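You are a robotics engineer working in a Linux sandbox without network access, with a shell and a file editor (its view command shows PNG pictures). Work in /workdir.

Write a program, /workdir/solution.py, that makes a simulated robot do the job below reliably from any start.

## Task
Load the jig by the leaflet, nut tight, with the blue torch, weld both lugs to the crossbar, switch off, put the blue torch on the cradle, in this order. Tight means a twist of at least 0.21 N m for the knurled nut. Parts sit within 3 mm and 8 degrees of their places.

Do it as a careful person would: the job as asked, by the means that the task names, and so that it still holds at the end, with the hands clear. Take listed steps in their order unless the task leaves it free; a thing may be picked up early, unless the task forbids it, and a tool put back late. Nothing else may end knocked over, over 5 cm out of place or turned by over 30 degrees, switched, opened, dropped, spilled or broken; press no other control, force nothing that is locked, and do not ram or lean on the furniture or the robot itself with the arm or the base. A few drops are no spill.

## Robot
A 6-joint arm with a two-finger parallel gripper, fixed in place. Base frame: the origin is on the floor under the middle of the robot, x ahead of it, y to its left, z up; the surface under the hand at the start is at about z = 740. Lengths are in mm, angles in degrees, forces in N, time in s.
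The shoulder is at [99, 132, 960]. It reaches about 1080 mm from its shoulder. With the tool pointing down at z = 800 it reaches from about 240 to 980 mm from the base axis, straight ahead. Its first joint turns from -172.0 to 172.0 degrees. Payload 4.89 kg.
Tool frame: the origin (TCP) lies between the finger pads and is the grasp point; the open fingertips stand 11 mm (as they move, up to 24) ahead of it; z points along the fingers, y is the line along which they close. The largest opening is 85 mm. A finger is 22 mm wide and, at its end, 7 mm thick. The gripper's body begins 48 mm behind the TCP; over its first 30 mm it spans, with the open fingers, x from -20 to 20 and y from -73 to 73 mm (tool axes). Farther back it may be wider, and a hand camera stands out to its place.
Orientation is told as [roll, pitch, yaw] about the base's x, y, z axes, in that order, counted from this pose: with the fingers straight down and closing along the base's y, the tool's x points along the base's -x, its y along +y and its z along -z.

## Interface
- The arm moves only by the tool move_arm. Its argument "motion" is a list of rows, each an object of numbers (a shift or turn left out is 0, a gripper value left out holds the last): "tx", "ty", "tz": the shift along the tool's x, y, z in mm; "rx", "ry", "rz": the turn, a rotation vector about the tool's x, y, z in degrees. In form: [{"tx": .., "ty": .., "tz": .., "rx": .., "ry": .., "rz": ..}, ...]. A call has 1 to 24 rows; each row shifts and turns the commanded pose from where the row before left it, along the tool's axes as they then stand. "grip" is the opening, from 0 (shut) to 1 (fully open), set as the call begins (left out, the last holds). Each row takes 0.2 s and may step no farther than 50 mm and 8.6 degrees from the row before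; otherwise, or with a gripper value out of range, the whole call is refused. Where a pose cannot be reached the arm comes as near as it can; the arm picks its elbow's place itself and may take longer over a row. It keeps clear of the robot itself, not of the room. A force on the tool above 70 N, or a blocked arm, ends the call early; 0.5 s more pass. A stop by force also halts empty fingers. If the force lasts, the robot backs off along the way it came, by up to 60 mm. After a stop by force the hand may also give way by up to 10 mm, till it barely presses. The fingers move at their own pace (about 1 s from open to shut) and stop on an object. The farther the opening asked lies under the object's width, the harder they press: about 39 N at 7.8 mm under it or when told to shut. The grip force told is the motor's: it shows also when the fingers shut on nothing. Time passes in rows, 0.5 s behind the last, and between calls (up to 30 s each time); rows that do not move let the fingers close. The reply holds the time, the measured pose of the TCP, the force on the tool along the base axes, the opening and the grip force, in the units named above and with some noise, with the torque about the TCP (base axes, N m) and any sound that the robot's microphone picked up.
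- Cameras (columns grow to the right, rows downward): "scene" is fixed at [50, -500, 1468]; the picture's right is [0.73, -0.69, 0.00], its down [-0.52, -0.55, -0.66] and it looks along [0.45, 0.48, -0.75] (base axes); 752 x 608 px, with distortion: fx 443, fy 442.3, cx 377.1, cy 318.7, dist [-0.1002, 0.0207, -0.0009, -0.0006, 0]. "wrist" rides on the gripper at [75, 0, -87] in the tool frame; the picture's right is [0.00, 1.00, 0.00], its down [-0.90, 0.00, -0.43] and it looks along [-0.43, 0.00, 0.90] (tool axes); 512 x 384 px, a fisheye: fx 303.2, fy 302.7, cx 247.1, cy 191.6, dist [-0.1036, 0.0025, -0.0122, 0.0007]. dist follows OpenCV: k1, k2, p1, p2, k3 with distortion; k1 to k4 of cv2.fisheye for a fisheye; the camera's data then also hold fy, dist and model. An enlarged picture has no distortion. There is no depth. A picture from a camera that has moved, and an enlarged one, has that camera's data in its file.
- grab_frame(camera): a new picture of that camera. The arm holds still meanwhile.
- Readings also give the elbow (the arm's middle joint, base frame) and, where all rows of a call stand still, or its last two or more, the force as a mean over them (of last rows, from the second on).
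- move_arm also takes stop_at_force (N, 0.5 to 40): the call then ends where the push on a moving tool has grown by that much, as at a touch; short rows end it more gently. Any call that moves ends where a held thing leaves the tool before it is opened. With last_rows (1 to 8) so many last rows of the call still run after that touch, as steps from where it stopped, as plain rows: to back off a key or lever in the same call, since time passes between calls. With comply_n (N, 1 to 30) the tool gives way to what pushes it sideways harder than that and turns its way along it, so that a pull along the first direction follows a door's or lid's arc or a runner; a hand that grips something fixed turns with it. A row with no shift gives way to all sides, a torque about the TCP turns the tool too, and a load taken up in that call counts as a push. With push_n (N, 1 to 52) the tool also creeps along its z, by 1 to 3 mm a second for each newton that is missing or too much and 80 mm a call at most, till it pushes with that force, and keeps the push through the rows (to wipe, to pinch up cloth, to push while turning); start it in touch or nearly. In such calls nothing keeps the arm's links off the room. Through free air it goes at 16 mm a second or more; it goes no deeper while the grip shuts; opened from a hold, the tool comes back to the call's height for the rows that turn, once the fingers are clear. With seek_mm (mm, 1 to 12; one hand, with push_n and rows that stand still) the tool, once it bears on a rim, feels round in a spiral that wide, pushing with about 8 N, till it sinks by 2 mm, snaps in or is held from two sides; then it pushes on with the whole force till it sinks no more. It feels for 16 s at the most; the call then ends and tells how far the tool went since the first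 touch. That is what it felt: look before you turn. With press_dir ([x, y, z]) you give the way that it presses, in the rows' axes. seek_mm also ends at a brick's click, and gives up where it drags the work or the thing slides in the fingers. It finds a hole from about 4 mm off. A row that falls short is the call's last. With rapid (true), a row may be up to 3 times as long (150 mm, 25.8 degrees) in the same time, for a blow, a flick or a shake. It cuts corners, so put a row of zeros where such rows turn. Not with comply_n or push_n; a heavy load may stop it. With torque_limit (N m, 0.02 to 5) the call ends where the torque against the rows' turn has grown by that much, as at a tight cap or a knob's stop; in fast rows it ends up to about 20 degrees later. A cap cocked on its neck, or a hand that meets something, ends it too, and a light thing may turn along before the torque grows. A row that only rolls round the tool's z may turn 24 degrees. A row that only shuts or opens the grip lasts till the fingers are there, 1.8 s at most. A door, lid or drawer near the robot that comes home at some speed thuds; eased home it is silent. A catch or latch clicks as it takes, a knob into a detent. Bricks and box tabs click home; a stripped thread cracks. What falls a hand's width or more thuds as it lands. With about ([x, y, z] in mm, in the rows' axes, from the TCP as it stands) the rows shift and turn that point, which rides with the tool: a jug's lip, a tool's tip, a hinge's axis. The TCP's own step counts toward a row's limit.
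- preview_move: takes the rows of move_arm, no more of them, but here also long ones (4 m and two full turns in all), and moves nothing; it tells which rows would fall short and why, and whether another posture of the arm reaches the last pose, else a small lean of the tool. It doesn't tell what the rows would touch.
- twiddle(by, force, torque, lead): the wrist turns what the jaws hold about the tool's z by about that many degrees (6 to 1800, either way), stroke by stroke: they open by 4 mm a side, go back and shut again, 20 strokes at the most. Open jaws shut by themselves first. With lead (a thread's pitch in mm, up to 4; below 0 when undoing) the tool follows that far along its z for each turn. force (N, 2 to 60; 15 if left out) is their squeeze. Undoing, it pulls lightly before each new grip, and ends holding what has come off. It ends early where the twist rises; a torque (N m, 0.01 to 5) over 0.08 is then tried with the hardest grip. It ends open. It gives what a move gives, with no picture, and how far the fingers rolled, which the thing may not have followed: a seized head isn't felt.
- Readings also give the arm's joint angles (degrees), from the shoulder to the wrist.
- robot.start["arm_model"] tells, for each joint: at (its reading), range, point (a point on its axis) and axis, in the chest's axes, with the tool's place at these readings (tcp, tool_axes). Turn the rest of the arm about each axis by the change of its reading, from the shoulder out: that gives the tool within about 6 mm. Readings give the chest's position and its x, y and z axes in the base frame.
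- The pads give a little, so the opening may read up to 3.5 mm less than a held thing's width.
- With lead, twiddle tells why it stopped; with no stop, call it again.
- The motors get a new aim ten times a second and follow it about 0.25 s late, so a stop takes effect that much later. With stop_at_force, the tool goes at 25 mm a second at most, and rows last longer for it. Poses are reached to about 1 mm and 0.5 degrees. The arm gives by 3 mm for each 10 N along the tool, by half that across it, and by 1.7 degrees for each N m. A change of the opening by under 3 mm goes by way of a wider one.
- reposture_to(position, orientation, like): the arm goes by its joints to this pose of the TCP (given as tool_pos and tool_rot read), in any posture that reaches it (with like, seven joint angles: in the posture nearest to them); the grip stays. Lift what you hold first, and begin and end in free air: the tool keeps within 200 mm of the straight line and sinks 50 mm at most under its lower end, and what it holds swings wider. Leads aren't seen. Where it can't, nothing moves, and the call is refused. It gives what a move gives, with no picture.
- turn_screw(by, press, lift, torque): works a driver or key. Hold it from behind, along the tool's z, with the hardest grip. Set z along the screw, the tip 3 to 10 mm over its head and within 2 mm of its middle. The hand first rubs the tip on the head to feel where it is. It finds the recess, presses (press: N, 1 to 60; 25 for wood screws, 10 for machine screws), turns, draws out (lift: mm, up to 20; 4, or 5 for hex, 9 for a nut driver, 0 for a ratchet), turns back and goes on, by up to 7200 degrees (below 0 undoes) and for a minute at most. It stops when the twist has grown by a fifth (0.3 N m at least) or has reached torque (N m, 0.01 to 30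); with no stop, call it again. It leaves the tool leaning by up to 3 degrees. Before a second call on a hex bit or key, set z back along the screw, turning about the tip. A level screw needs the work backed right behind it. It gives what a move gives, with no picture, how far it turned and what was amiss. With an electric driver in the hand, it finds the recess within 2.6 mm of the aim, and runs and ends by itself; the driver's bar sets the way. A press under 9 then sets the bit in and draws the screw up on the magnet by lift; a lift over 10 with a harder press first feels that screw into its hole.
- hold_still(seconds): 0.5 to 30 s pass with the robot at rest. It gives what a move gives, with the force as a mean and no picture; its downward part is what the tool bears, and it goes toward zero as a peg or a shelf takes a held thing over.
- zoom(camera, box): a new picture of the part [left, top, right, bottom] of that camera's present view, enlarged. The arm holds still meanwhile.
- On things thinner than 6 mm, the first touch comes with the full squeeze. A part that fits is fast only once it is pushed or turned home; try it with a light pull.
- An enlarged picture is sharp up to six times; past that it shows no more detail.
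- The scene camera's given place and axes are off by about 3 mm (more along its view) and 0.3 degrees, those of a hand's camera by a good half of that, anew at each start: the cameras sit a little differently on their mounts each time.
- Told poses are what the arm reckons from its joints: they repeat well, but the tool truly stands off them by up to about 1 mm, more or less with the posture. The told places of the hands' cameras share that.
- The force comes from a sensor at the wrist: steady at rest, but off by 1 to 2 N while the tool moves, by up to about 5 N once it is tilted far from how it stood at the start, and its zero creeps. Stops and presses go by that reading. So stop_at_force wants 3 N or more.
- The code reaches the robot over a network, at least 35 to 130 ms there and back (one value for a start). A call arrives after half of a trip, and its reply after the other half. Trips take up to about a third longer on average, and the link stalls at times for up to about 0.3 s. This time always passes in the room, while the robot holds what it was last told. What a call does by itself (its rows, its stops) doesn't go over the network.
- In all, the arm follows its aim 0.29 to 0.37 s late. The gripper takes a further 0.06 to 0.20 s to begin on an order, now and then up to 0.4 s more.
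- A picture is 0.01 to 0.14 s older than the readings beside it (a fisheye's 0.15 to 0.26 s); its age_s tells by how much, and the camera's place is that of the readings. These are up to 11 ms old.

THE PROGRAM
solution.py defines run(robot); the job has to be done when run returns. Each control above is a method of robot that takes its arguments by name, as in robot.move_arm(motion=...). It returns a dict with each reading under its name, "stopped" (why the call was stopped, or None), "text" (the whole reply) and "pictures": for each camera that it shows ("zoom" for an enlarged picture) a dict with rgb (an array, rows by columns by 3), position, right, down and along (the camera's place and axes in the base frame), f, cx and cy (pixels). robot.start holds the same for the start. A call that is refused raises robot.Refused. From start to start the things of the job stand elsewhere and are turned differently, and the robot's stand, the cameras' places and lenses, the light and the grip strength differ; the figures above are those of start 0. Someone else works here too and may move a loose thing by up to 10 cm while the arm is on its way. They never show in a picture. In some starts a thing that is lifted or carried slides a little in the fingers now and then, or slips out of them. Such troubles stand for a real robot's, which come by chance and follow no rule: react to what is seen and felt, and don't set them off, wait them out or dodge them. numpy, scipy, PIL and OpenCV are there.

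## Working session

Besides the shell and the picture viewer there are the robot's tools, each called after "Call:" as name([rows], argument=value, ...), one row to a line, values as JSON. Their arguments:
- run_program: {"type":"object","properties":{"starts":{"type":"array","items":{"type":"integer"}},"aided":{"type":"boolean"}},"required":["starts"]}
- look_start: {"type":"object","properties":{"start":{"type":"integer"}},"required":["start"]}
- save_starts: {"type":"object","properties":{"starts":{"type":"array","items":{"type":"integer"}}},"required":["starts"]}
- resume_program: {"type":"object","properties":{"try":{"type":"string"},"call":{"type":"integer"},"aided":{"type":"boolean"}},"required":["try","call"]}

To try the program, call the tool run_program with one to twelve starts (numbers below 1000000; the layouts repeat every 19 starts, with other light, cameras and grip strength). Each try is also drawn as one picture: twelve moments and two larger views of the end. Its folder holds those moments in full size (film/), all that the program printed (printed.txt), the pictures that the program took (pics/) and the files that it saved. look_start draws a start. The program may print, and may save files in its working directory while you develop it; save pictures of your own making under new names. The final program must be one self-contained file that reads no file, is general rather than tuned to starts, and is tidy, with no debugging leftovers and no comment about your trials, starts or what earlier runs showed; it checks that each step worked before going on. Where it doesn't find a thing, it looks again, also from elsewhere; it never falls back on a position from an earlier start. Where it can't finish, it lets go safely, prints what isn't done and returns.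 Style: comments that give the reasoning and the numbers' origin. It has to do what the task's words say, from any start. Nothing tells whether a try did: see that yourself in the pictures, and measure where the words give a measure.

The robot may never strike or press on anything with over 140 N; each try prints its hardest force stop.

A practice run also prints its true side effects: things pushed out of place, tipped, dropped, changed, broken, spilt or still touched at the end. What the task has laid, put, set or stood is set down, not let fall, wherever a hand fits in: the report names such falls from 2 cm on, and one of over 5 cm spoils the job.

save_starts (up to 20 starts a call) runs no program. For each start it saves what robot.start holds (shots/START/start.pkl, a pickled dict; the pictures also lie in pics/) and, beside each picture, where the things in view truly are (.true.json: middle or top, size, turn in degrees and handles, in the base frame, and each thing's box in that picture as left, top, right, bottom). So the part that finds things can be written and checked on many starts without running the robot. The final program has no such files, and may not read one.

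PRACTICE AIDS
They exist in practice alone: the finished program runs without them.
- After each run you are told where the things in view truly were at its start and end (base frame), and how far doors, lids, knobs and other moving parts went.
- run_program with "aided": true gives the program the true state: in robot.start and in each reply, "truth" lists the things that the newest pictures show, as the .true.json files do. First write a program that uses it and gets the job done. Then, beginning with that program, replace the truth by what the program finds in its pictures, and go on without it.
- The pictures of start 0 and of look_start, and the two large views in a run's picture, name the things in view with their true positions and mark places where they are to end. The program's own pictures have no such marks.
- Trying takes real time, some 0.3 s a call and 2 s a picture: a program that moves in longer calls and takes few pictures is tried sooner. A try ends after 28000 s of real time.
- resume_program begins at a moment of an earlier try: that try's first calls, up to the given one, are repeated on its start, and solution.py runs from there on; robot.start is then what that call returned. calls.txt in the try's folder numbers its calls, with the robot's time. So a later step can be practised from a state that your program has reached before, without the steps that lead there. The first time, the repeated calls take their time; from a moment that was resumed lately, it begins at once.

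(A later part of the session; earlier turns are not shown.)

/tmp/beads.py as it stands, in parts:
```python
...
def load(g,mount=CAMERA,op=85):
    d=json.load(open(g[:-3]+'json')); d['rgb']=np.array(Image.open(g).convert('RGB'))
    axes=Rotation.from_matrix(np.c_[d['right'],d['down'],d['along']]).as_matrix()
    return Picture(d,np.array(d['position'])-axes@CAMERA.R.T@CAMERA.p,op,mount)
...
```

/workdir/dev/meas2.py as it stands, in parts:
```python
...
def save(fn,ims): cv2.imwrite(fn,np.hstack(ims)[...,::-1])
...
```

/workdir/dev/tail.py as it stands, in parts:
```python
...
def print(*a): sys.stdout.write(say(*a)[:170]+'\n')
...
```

View /tmp/c.png

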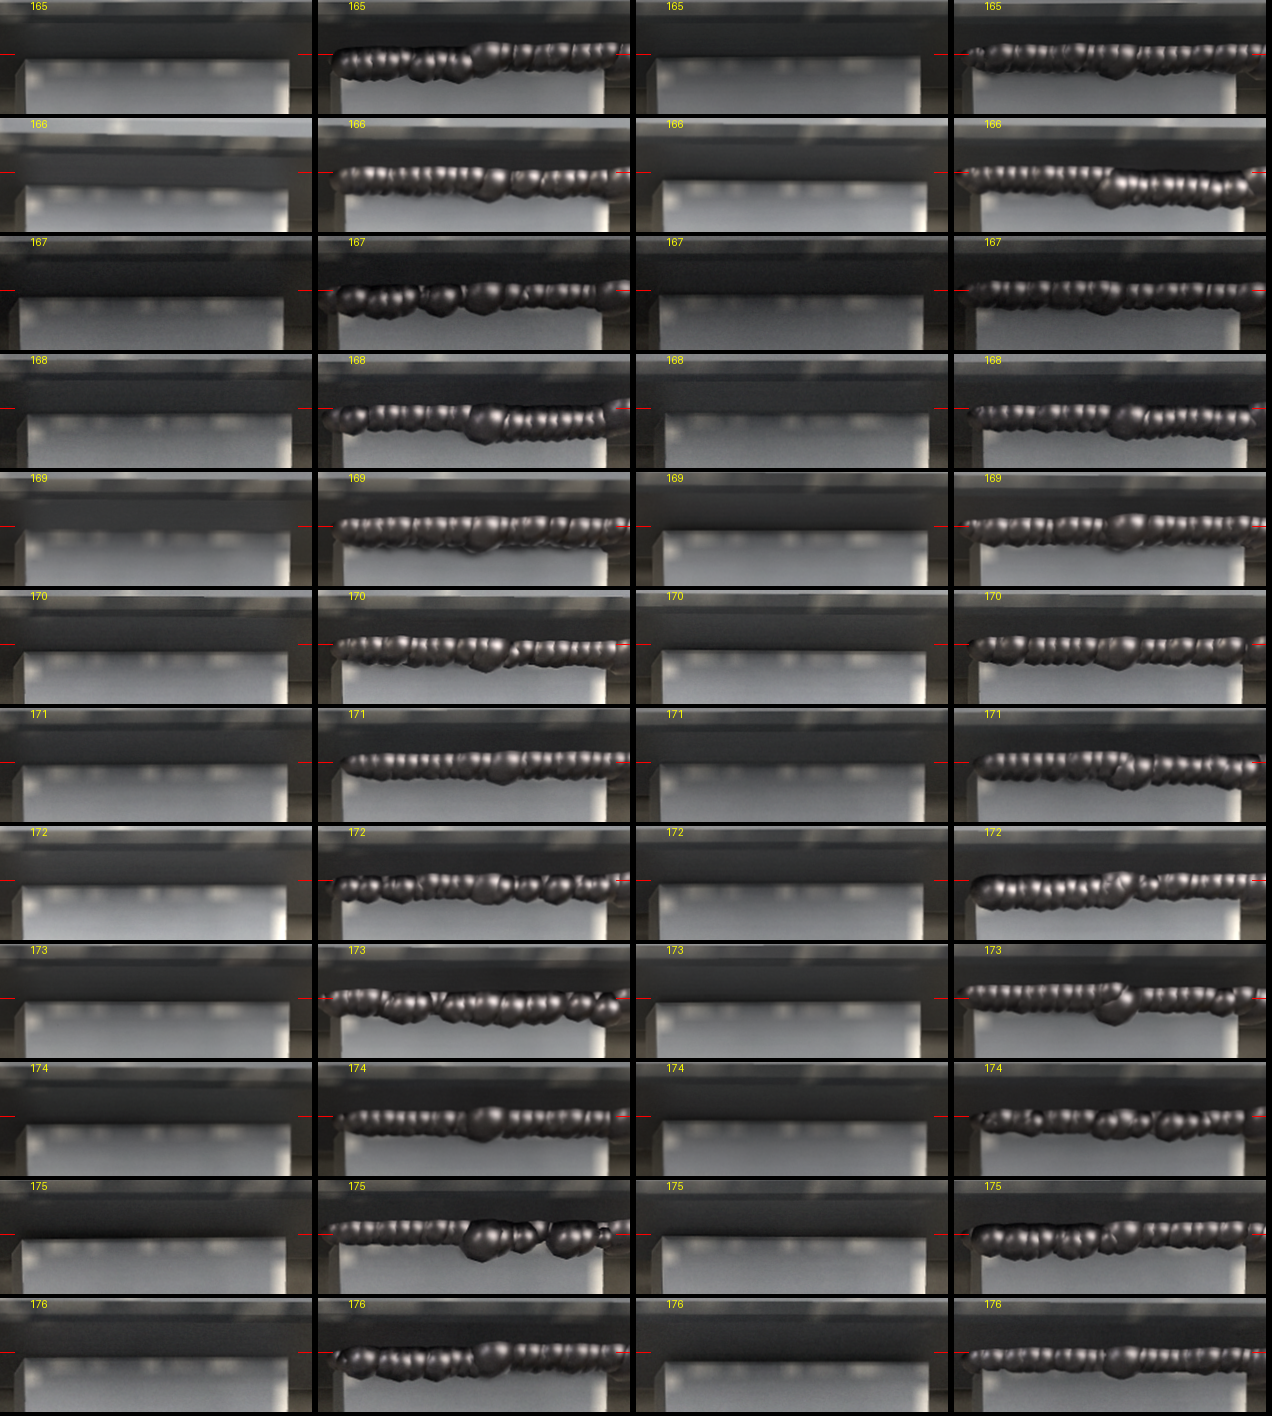

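View /tmp/b.png

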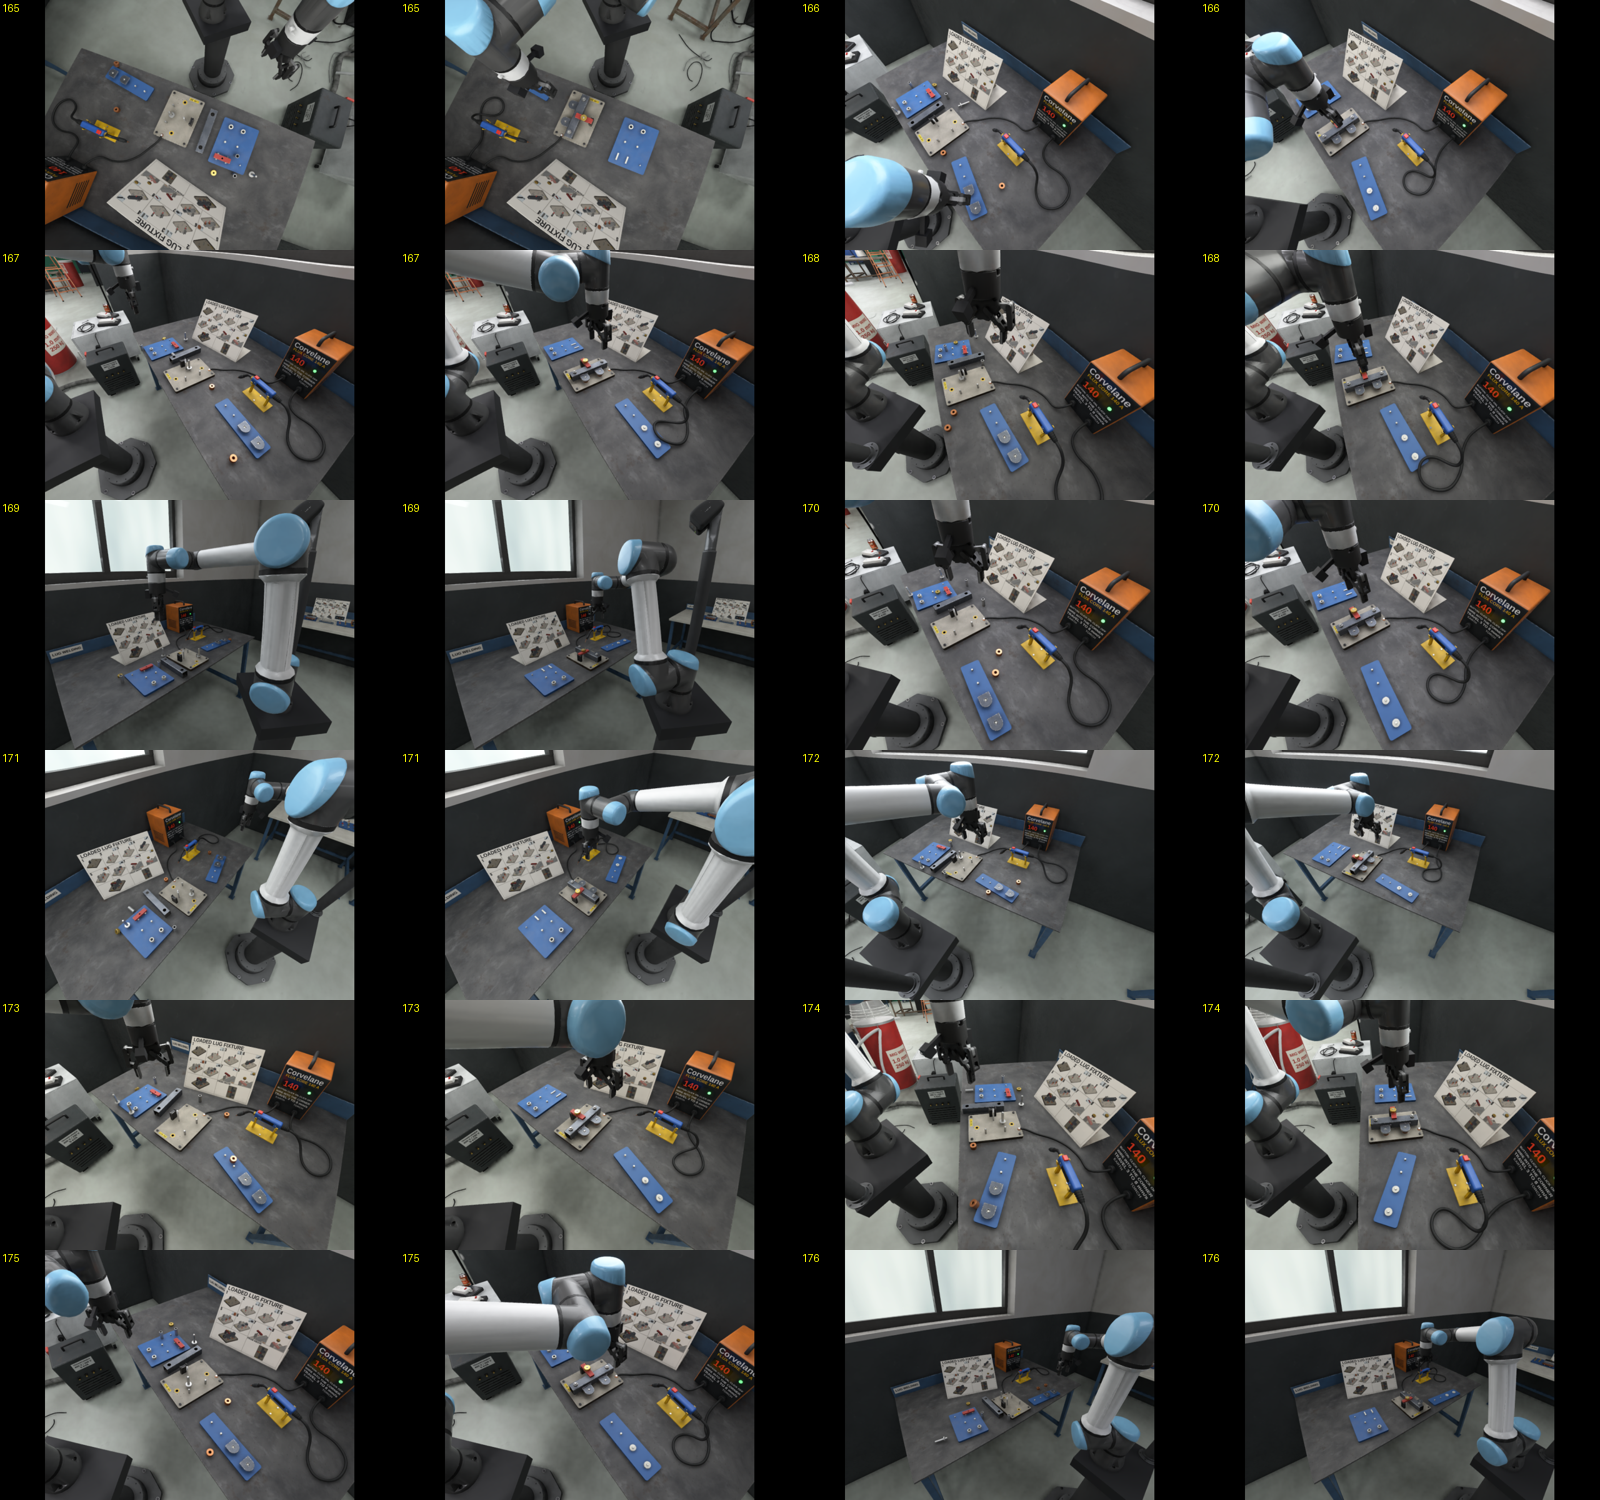

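```bash
cd /workdir; cat > /tmp/s41.py <<'E'
import sys,pickle,glob,os; sys.path.insert(0,'/workdir/dev'); sys.path.insert(0,'/tmp')
from core import *
from beads import load,work
from PIL import Image,ImageDraw
from multiprocessing import Pool
if __name__=='__main__':
    with Pool(4) as p: R=p.map(work,['/workdir/runs/040_start%d'%s for s in (175,167,173)])
    W=Image.new('RGB',(1500,1000))
    for i,(run,j,m,out) in enumerate(R):
        for k,mid in enumerate((45,-45)):
            g=[g for a,g in out if a==mid][-1]; im=Image.open(g).convert('RGB'); w,h=im.size; print(g,im.size)
            W.paste(im.resize((500,500),Image.LANCZOS).point(lambda v:255*(v/255)**.7),(500*i,500*k))
    W.save('/tmp/d.png')
E
timeout 100 python3 /tmp/s41.py; tail -62 runs/040_start175/calls.txt | cut -c1-170 | head -45; grep -h twiddle runs/040_*/calls.txt | cut -c1-220 | head -30
```

```text
/workdir/runs/040_start175/pics/379_zoom.png (512, 512)
/workdir/runs/040_start175/pics/392_zoom.png (512, 512)
/workdir/runs/040_start167/pics/417_zoom.png (512, 512)
/workdir/runs/040_start167/pics/429_zoom.png (512, 512)
/workdir/runs/040_start173/pics/380_zoom.png (512, 512)
/workdir/runs/040_start173/pics/393_zoom.png (512, 512)
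323 751.1 s move_arm
324 751.1 s zoom
325 752.9 s move_arm
326 754.9 s move_arm
327 755.0 s zoom
328 756.9 s move_arm
329 762.4 s move_arm
330 767.9 s move_arm
331 767.9 s zoom
332 769.8 s move_arm
333 771.3 s move_arm
334 771.4 s zoom
335 773.1 s move_arm
336 773.1 s zoom
337 774.9 s move_arm
338 777.0 s move_arm
339 777.1 s zoom
340 779.0 s move_arm
341 784.5 s move_arm
342 790.0 s move_arm
343 790.0 s zoom
344 792.0 s move_arm
345 793.5 s move_arm
346 793.5 s zoom
347 796.7 s move_arm
348 796.8 s zoom
349 800.4 s move_arm
350 801.3 s move_arm
351 806.0 s move_arm
352 807.3 s move_arm
353 809.8 s move_arm
354 813.6 s move_arm
355 813.6 s zoom
356 815.8 s move_arm
357 815.8 s zoom
358 818.6 s move_arm
359 820.1 s move_arm
360 824.4 s move_arm
361 825.9 s move_arm
362 828.0 s move_arm
363 828.1 s zoom
364 830.2 s move_arm
365 830.3 s zoom
366 834.3 s move_arm
367 835.2 s move_arm
338 713.5 s twiddle
339 777.7 s twiddle
340 814.1 s twiddle
351 869.8 s twiddle
352 933.0 s twiddle
353 996.1 s twiddle
333 694.8 s twiddle
334 759.5 s twiddle
335 796.7 s twiddle
330 691.7 s twiddle
331 756.0 s twiddle
332 792.3 s twiddle
297 622.8 s twiddle
298 686.9 s twiddle
299 722.8 s twiddle
372 740.2 s twiddle
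373 803.5 s twiddle
374 839.5 s twiddle
384 932.4 s twiddle
385 997.4 s twiddle
386 1034.1 s twiddle
352 719.2 s twiddle
353 783.8 s twiddle
354 819.7 s twiddle
296 624.7 s twiddle
297 688.1 s twiddle
298 724.2 s twiddle
297 673.8 s twiddle
298 739.8 s twiddle
299 777.6 s twiddle
```

View /tmp/d.png

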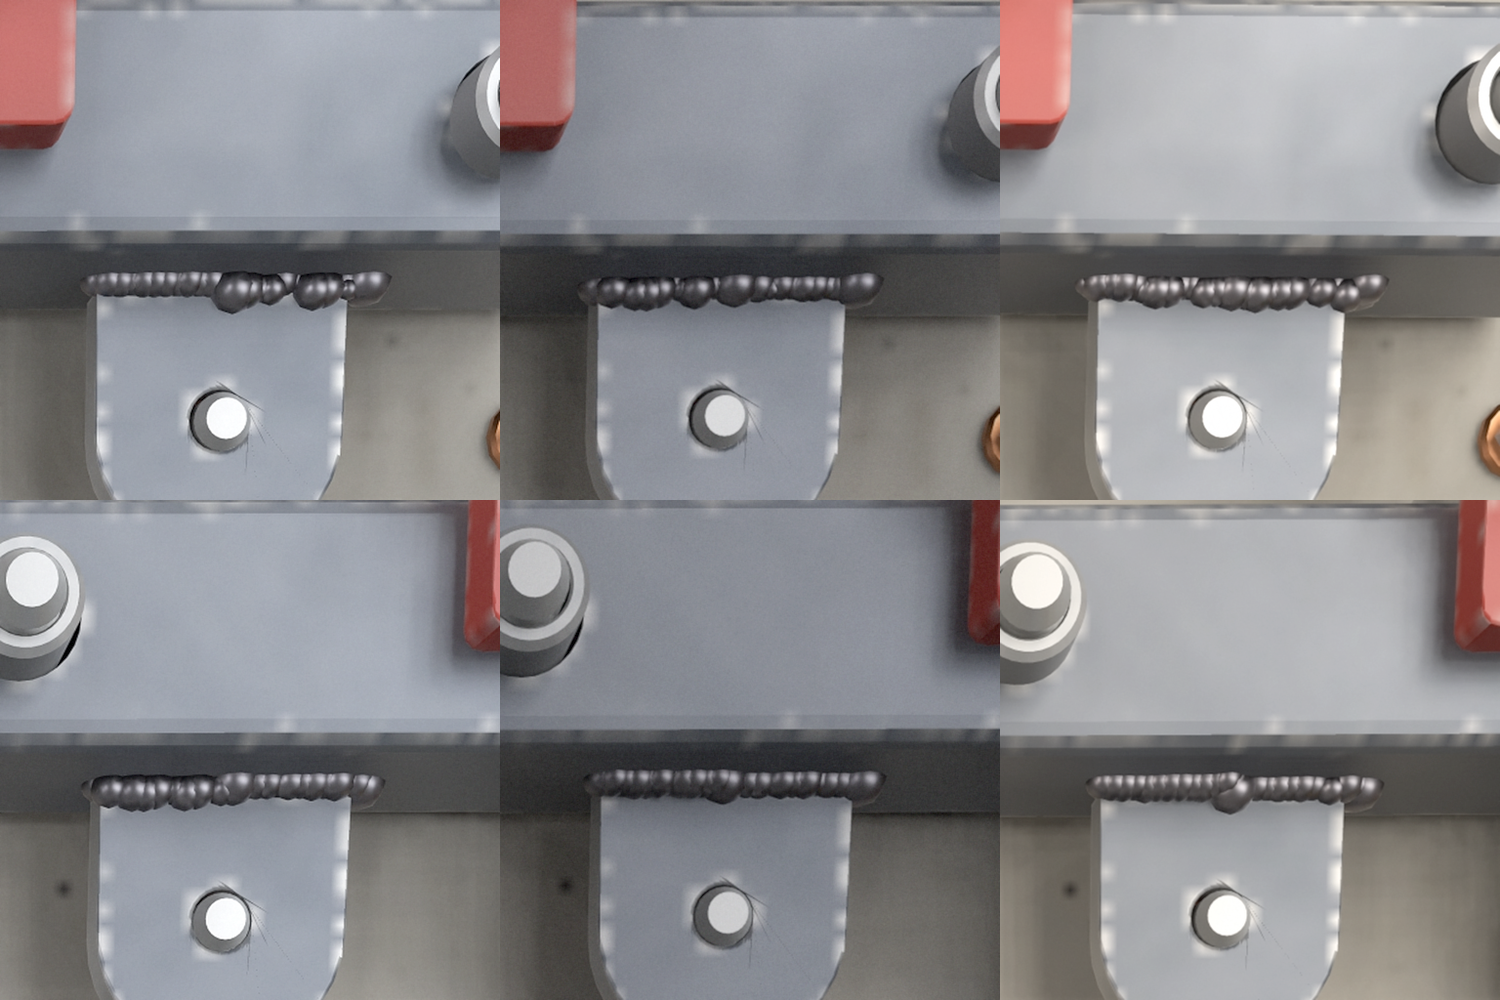

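```bash
cd /workdir; python3 - <<'E'
import pickle,numpy as np
from PIL import Image,ImageDraw
D=pickle.load(open('/tmp/strips.pkl','rb')); print(len(D))
D=D[-60:]
W=Image.new('RGB',(5*318,94*((len(D)+4)//5)))
for k,(n,a,b) in enumerate(D):
    im=Image.fromarray(np.ascontiguousarray(b)); d=ImageDraw.Draw(im); d.text((30,0),n,fill='yellow'); W.paste(im,(318*(k%5),94*(k//5)))
W.save('/tmp/e.png')
E
```

```text
83
```

View /tmp/e.png

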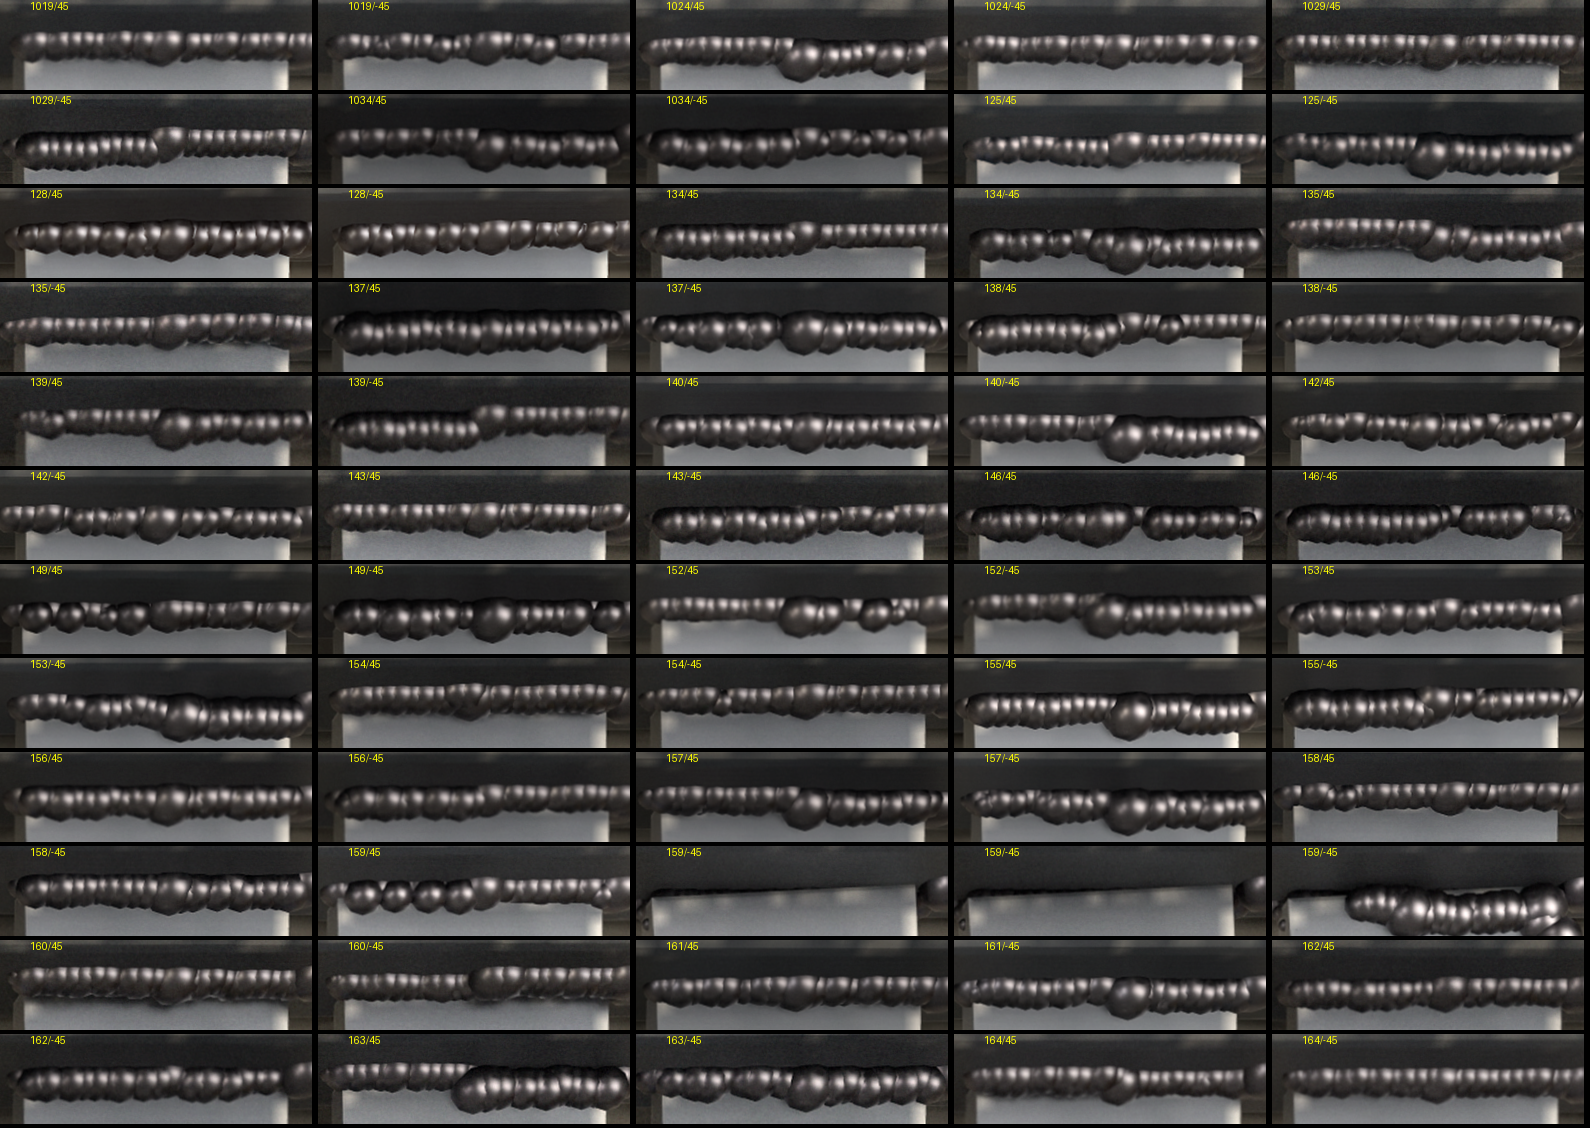

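```bash
cd /workdir; cmp solution.py runs/040_start176/solution.py && echo "same as tested"; grep -n "open(\|pickle\|truth\|DEBUG" solution.py; grep -h "slipped" runs/040_*/printed.txt | sort | uniq -c; grep -l slipped runs/040_*/printed.txt | wc -l
```

```text
same as tested
      2 Once more: the pin slipped out of the fingers
      4 Once more: the spacer slipped out of the fingers
5
```

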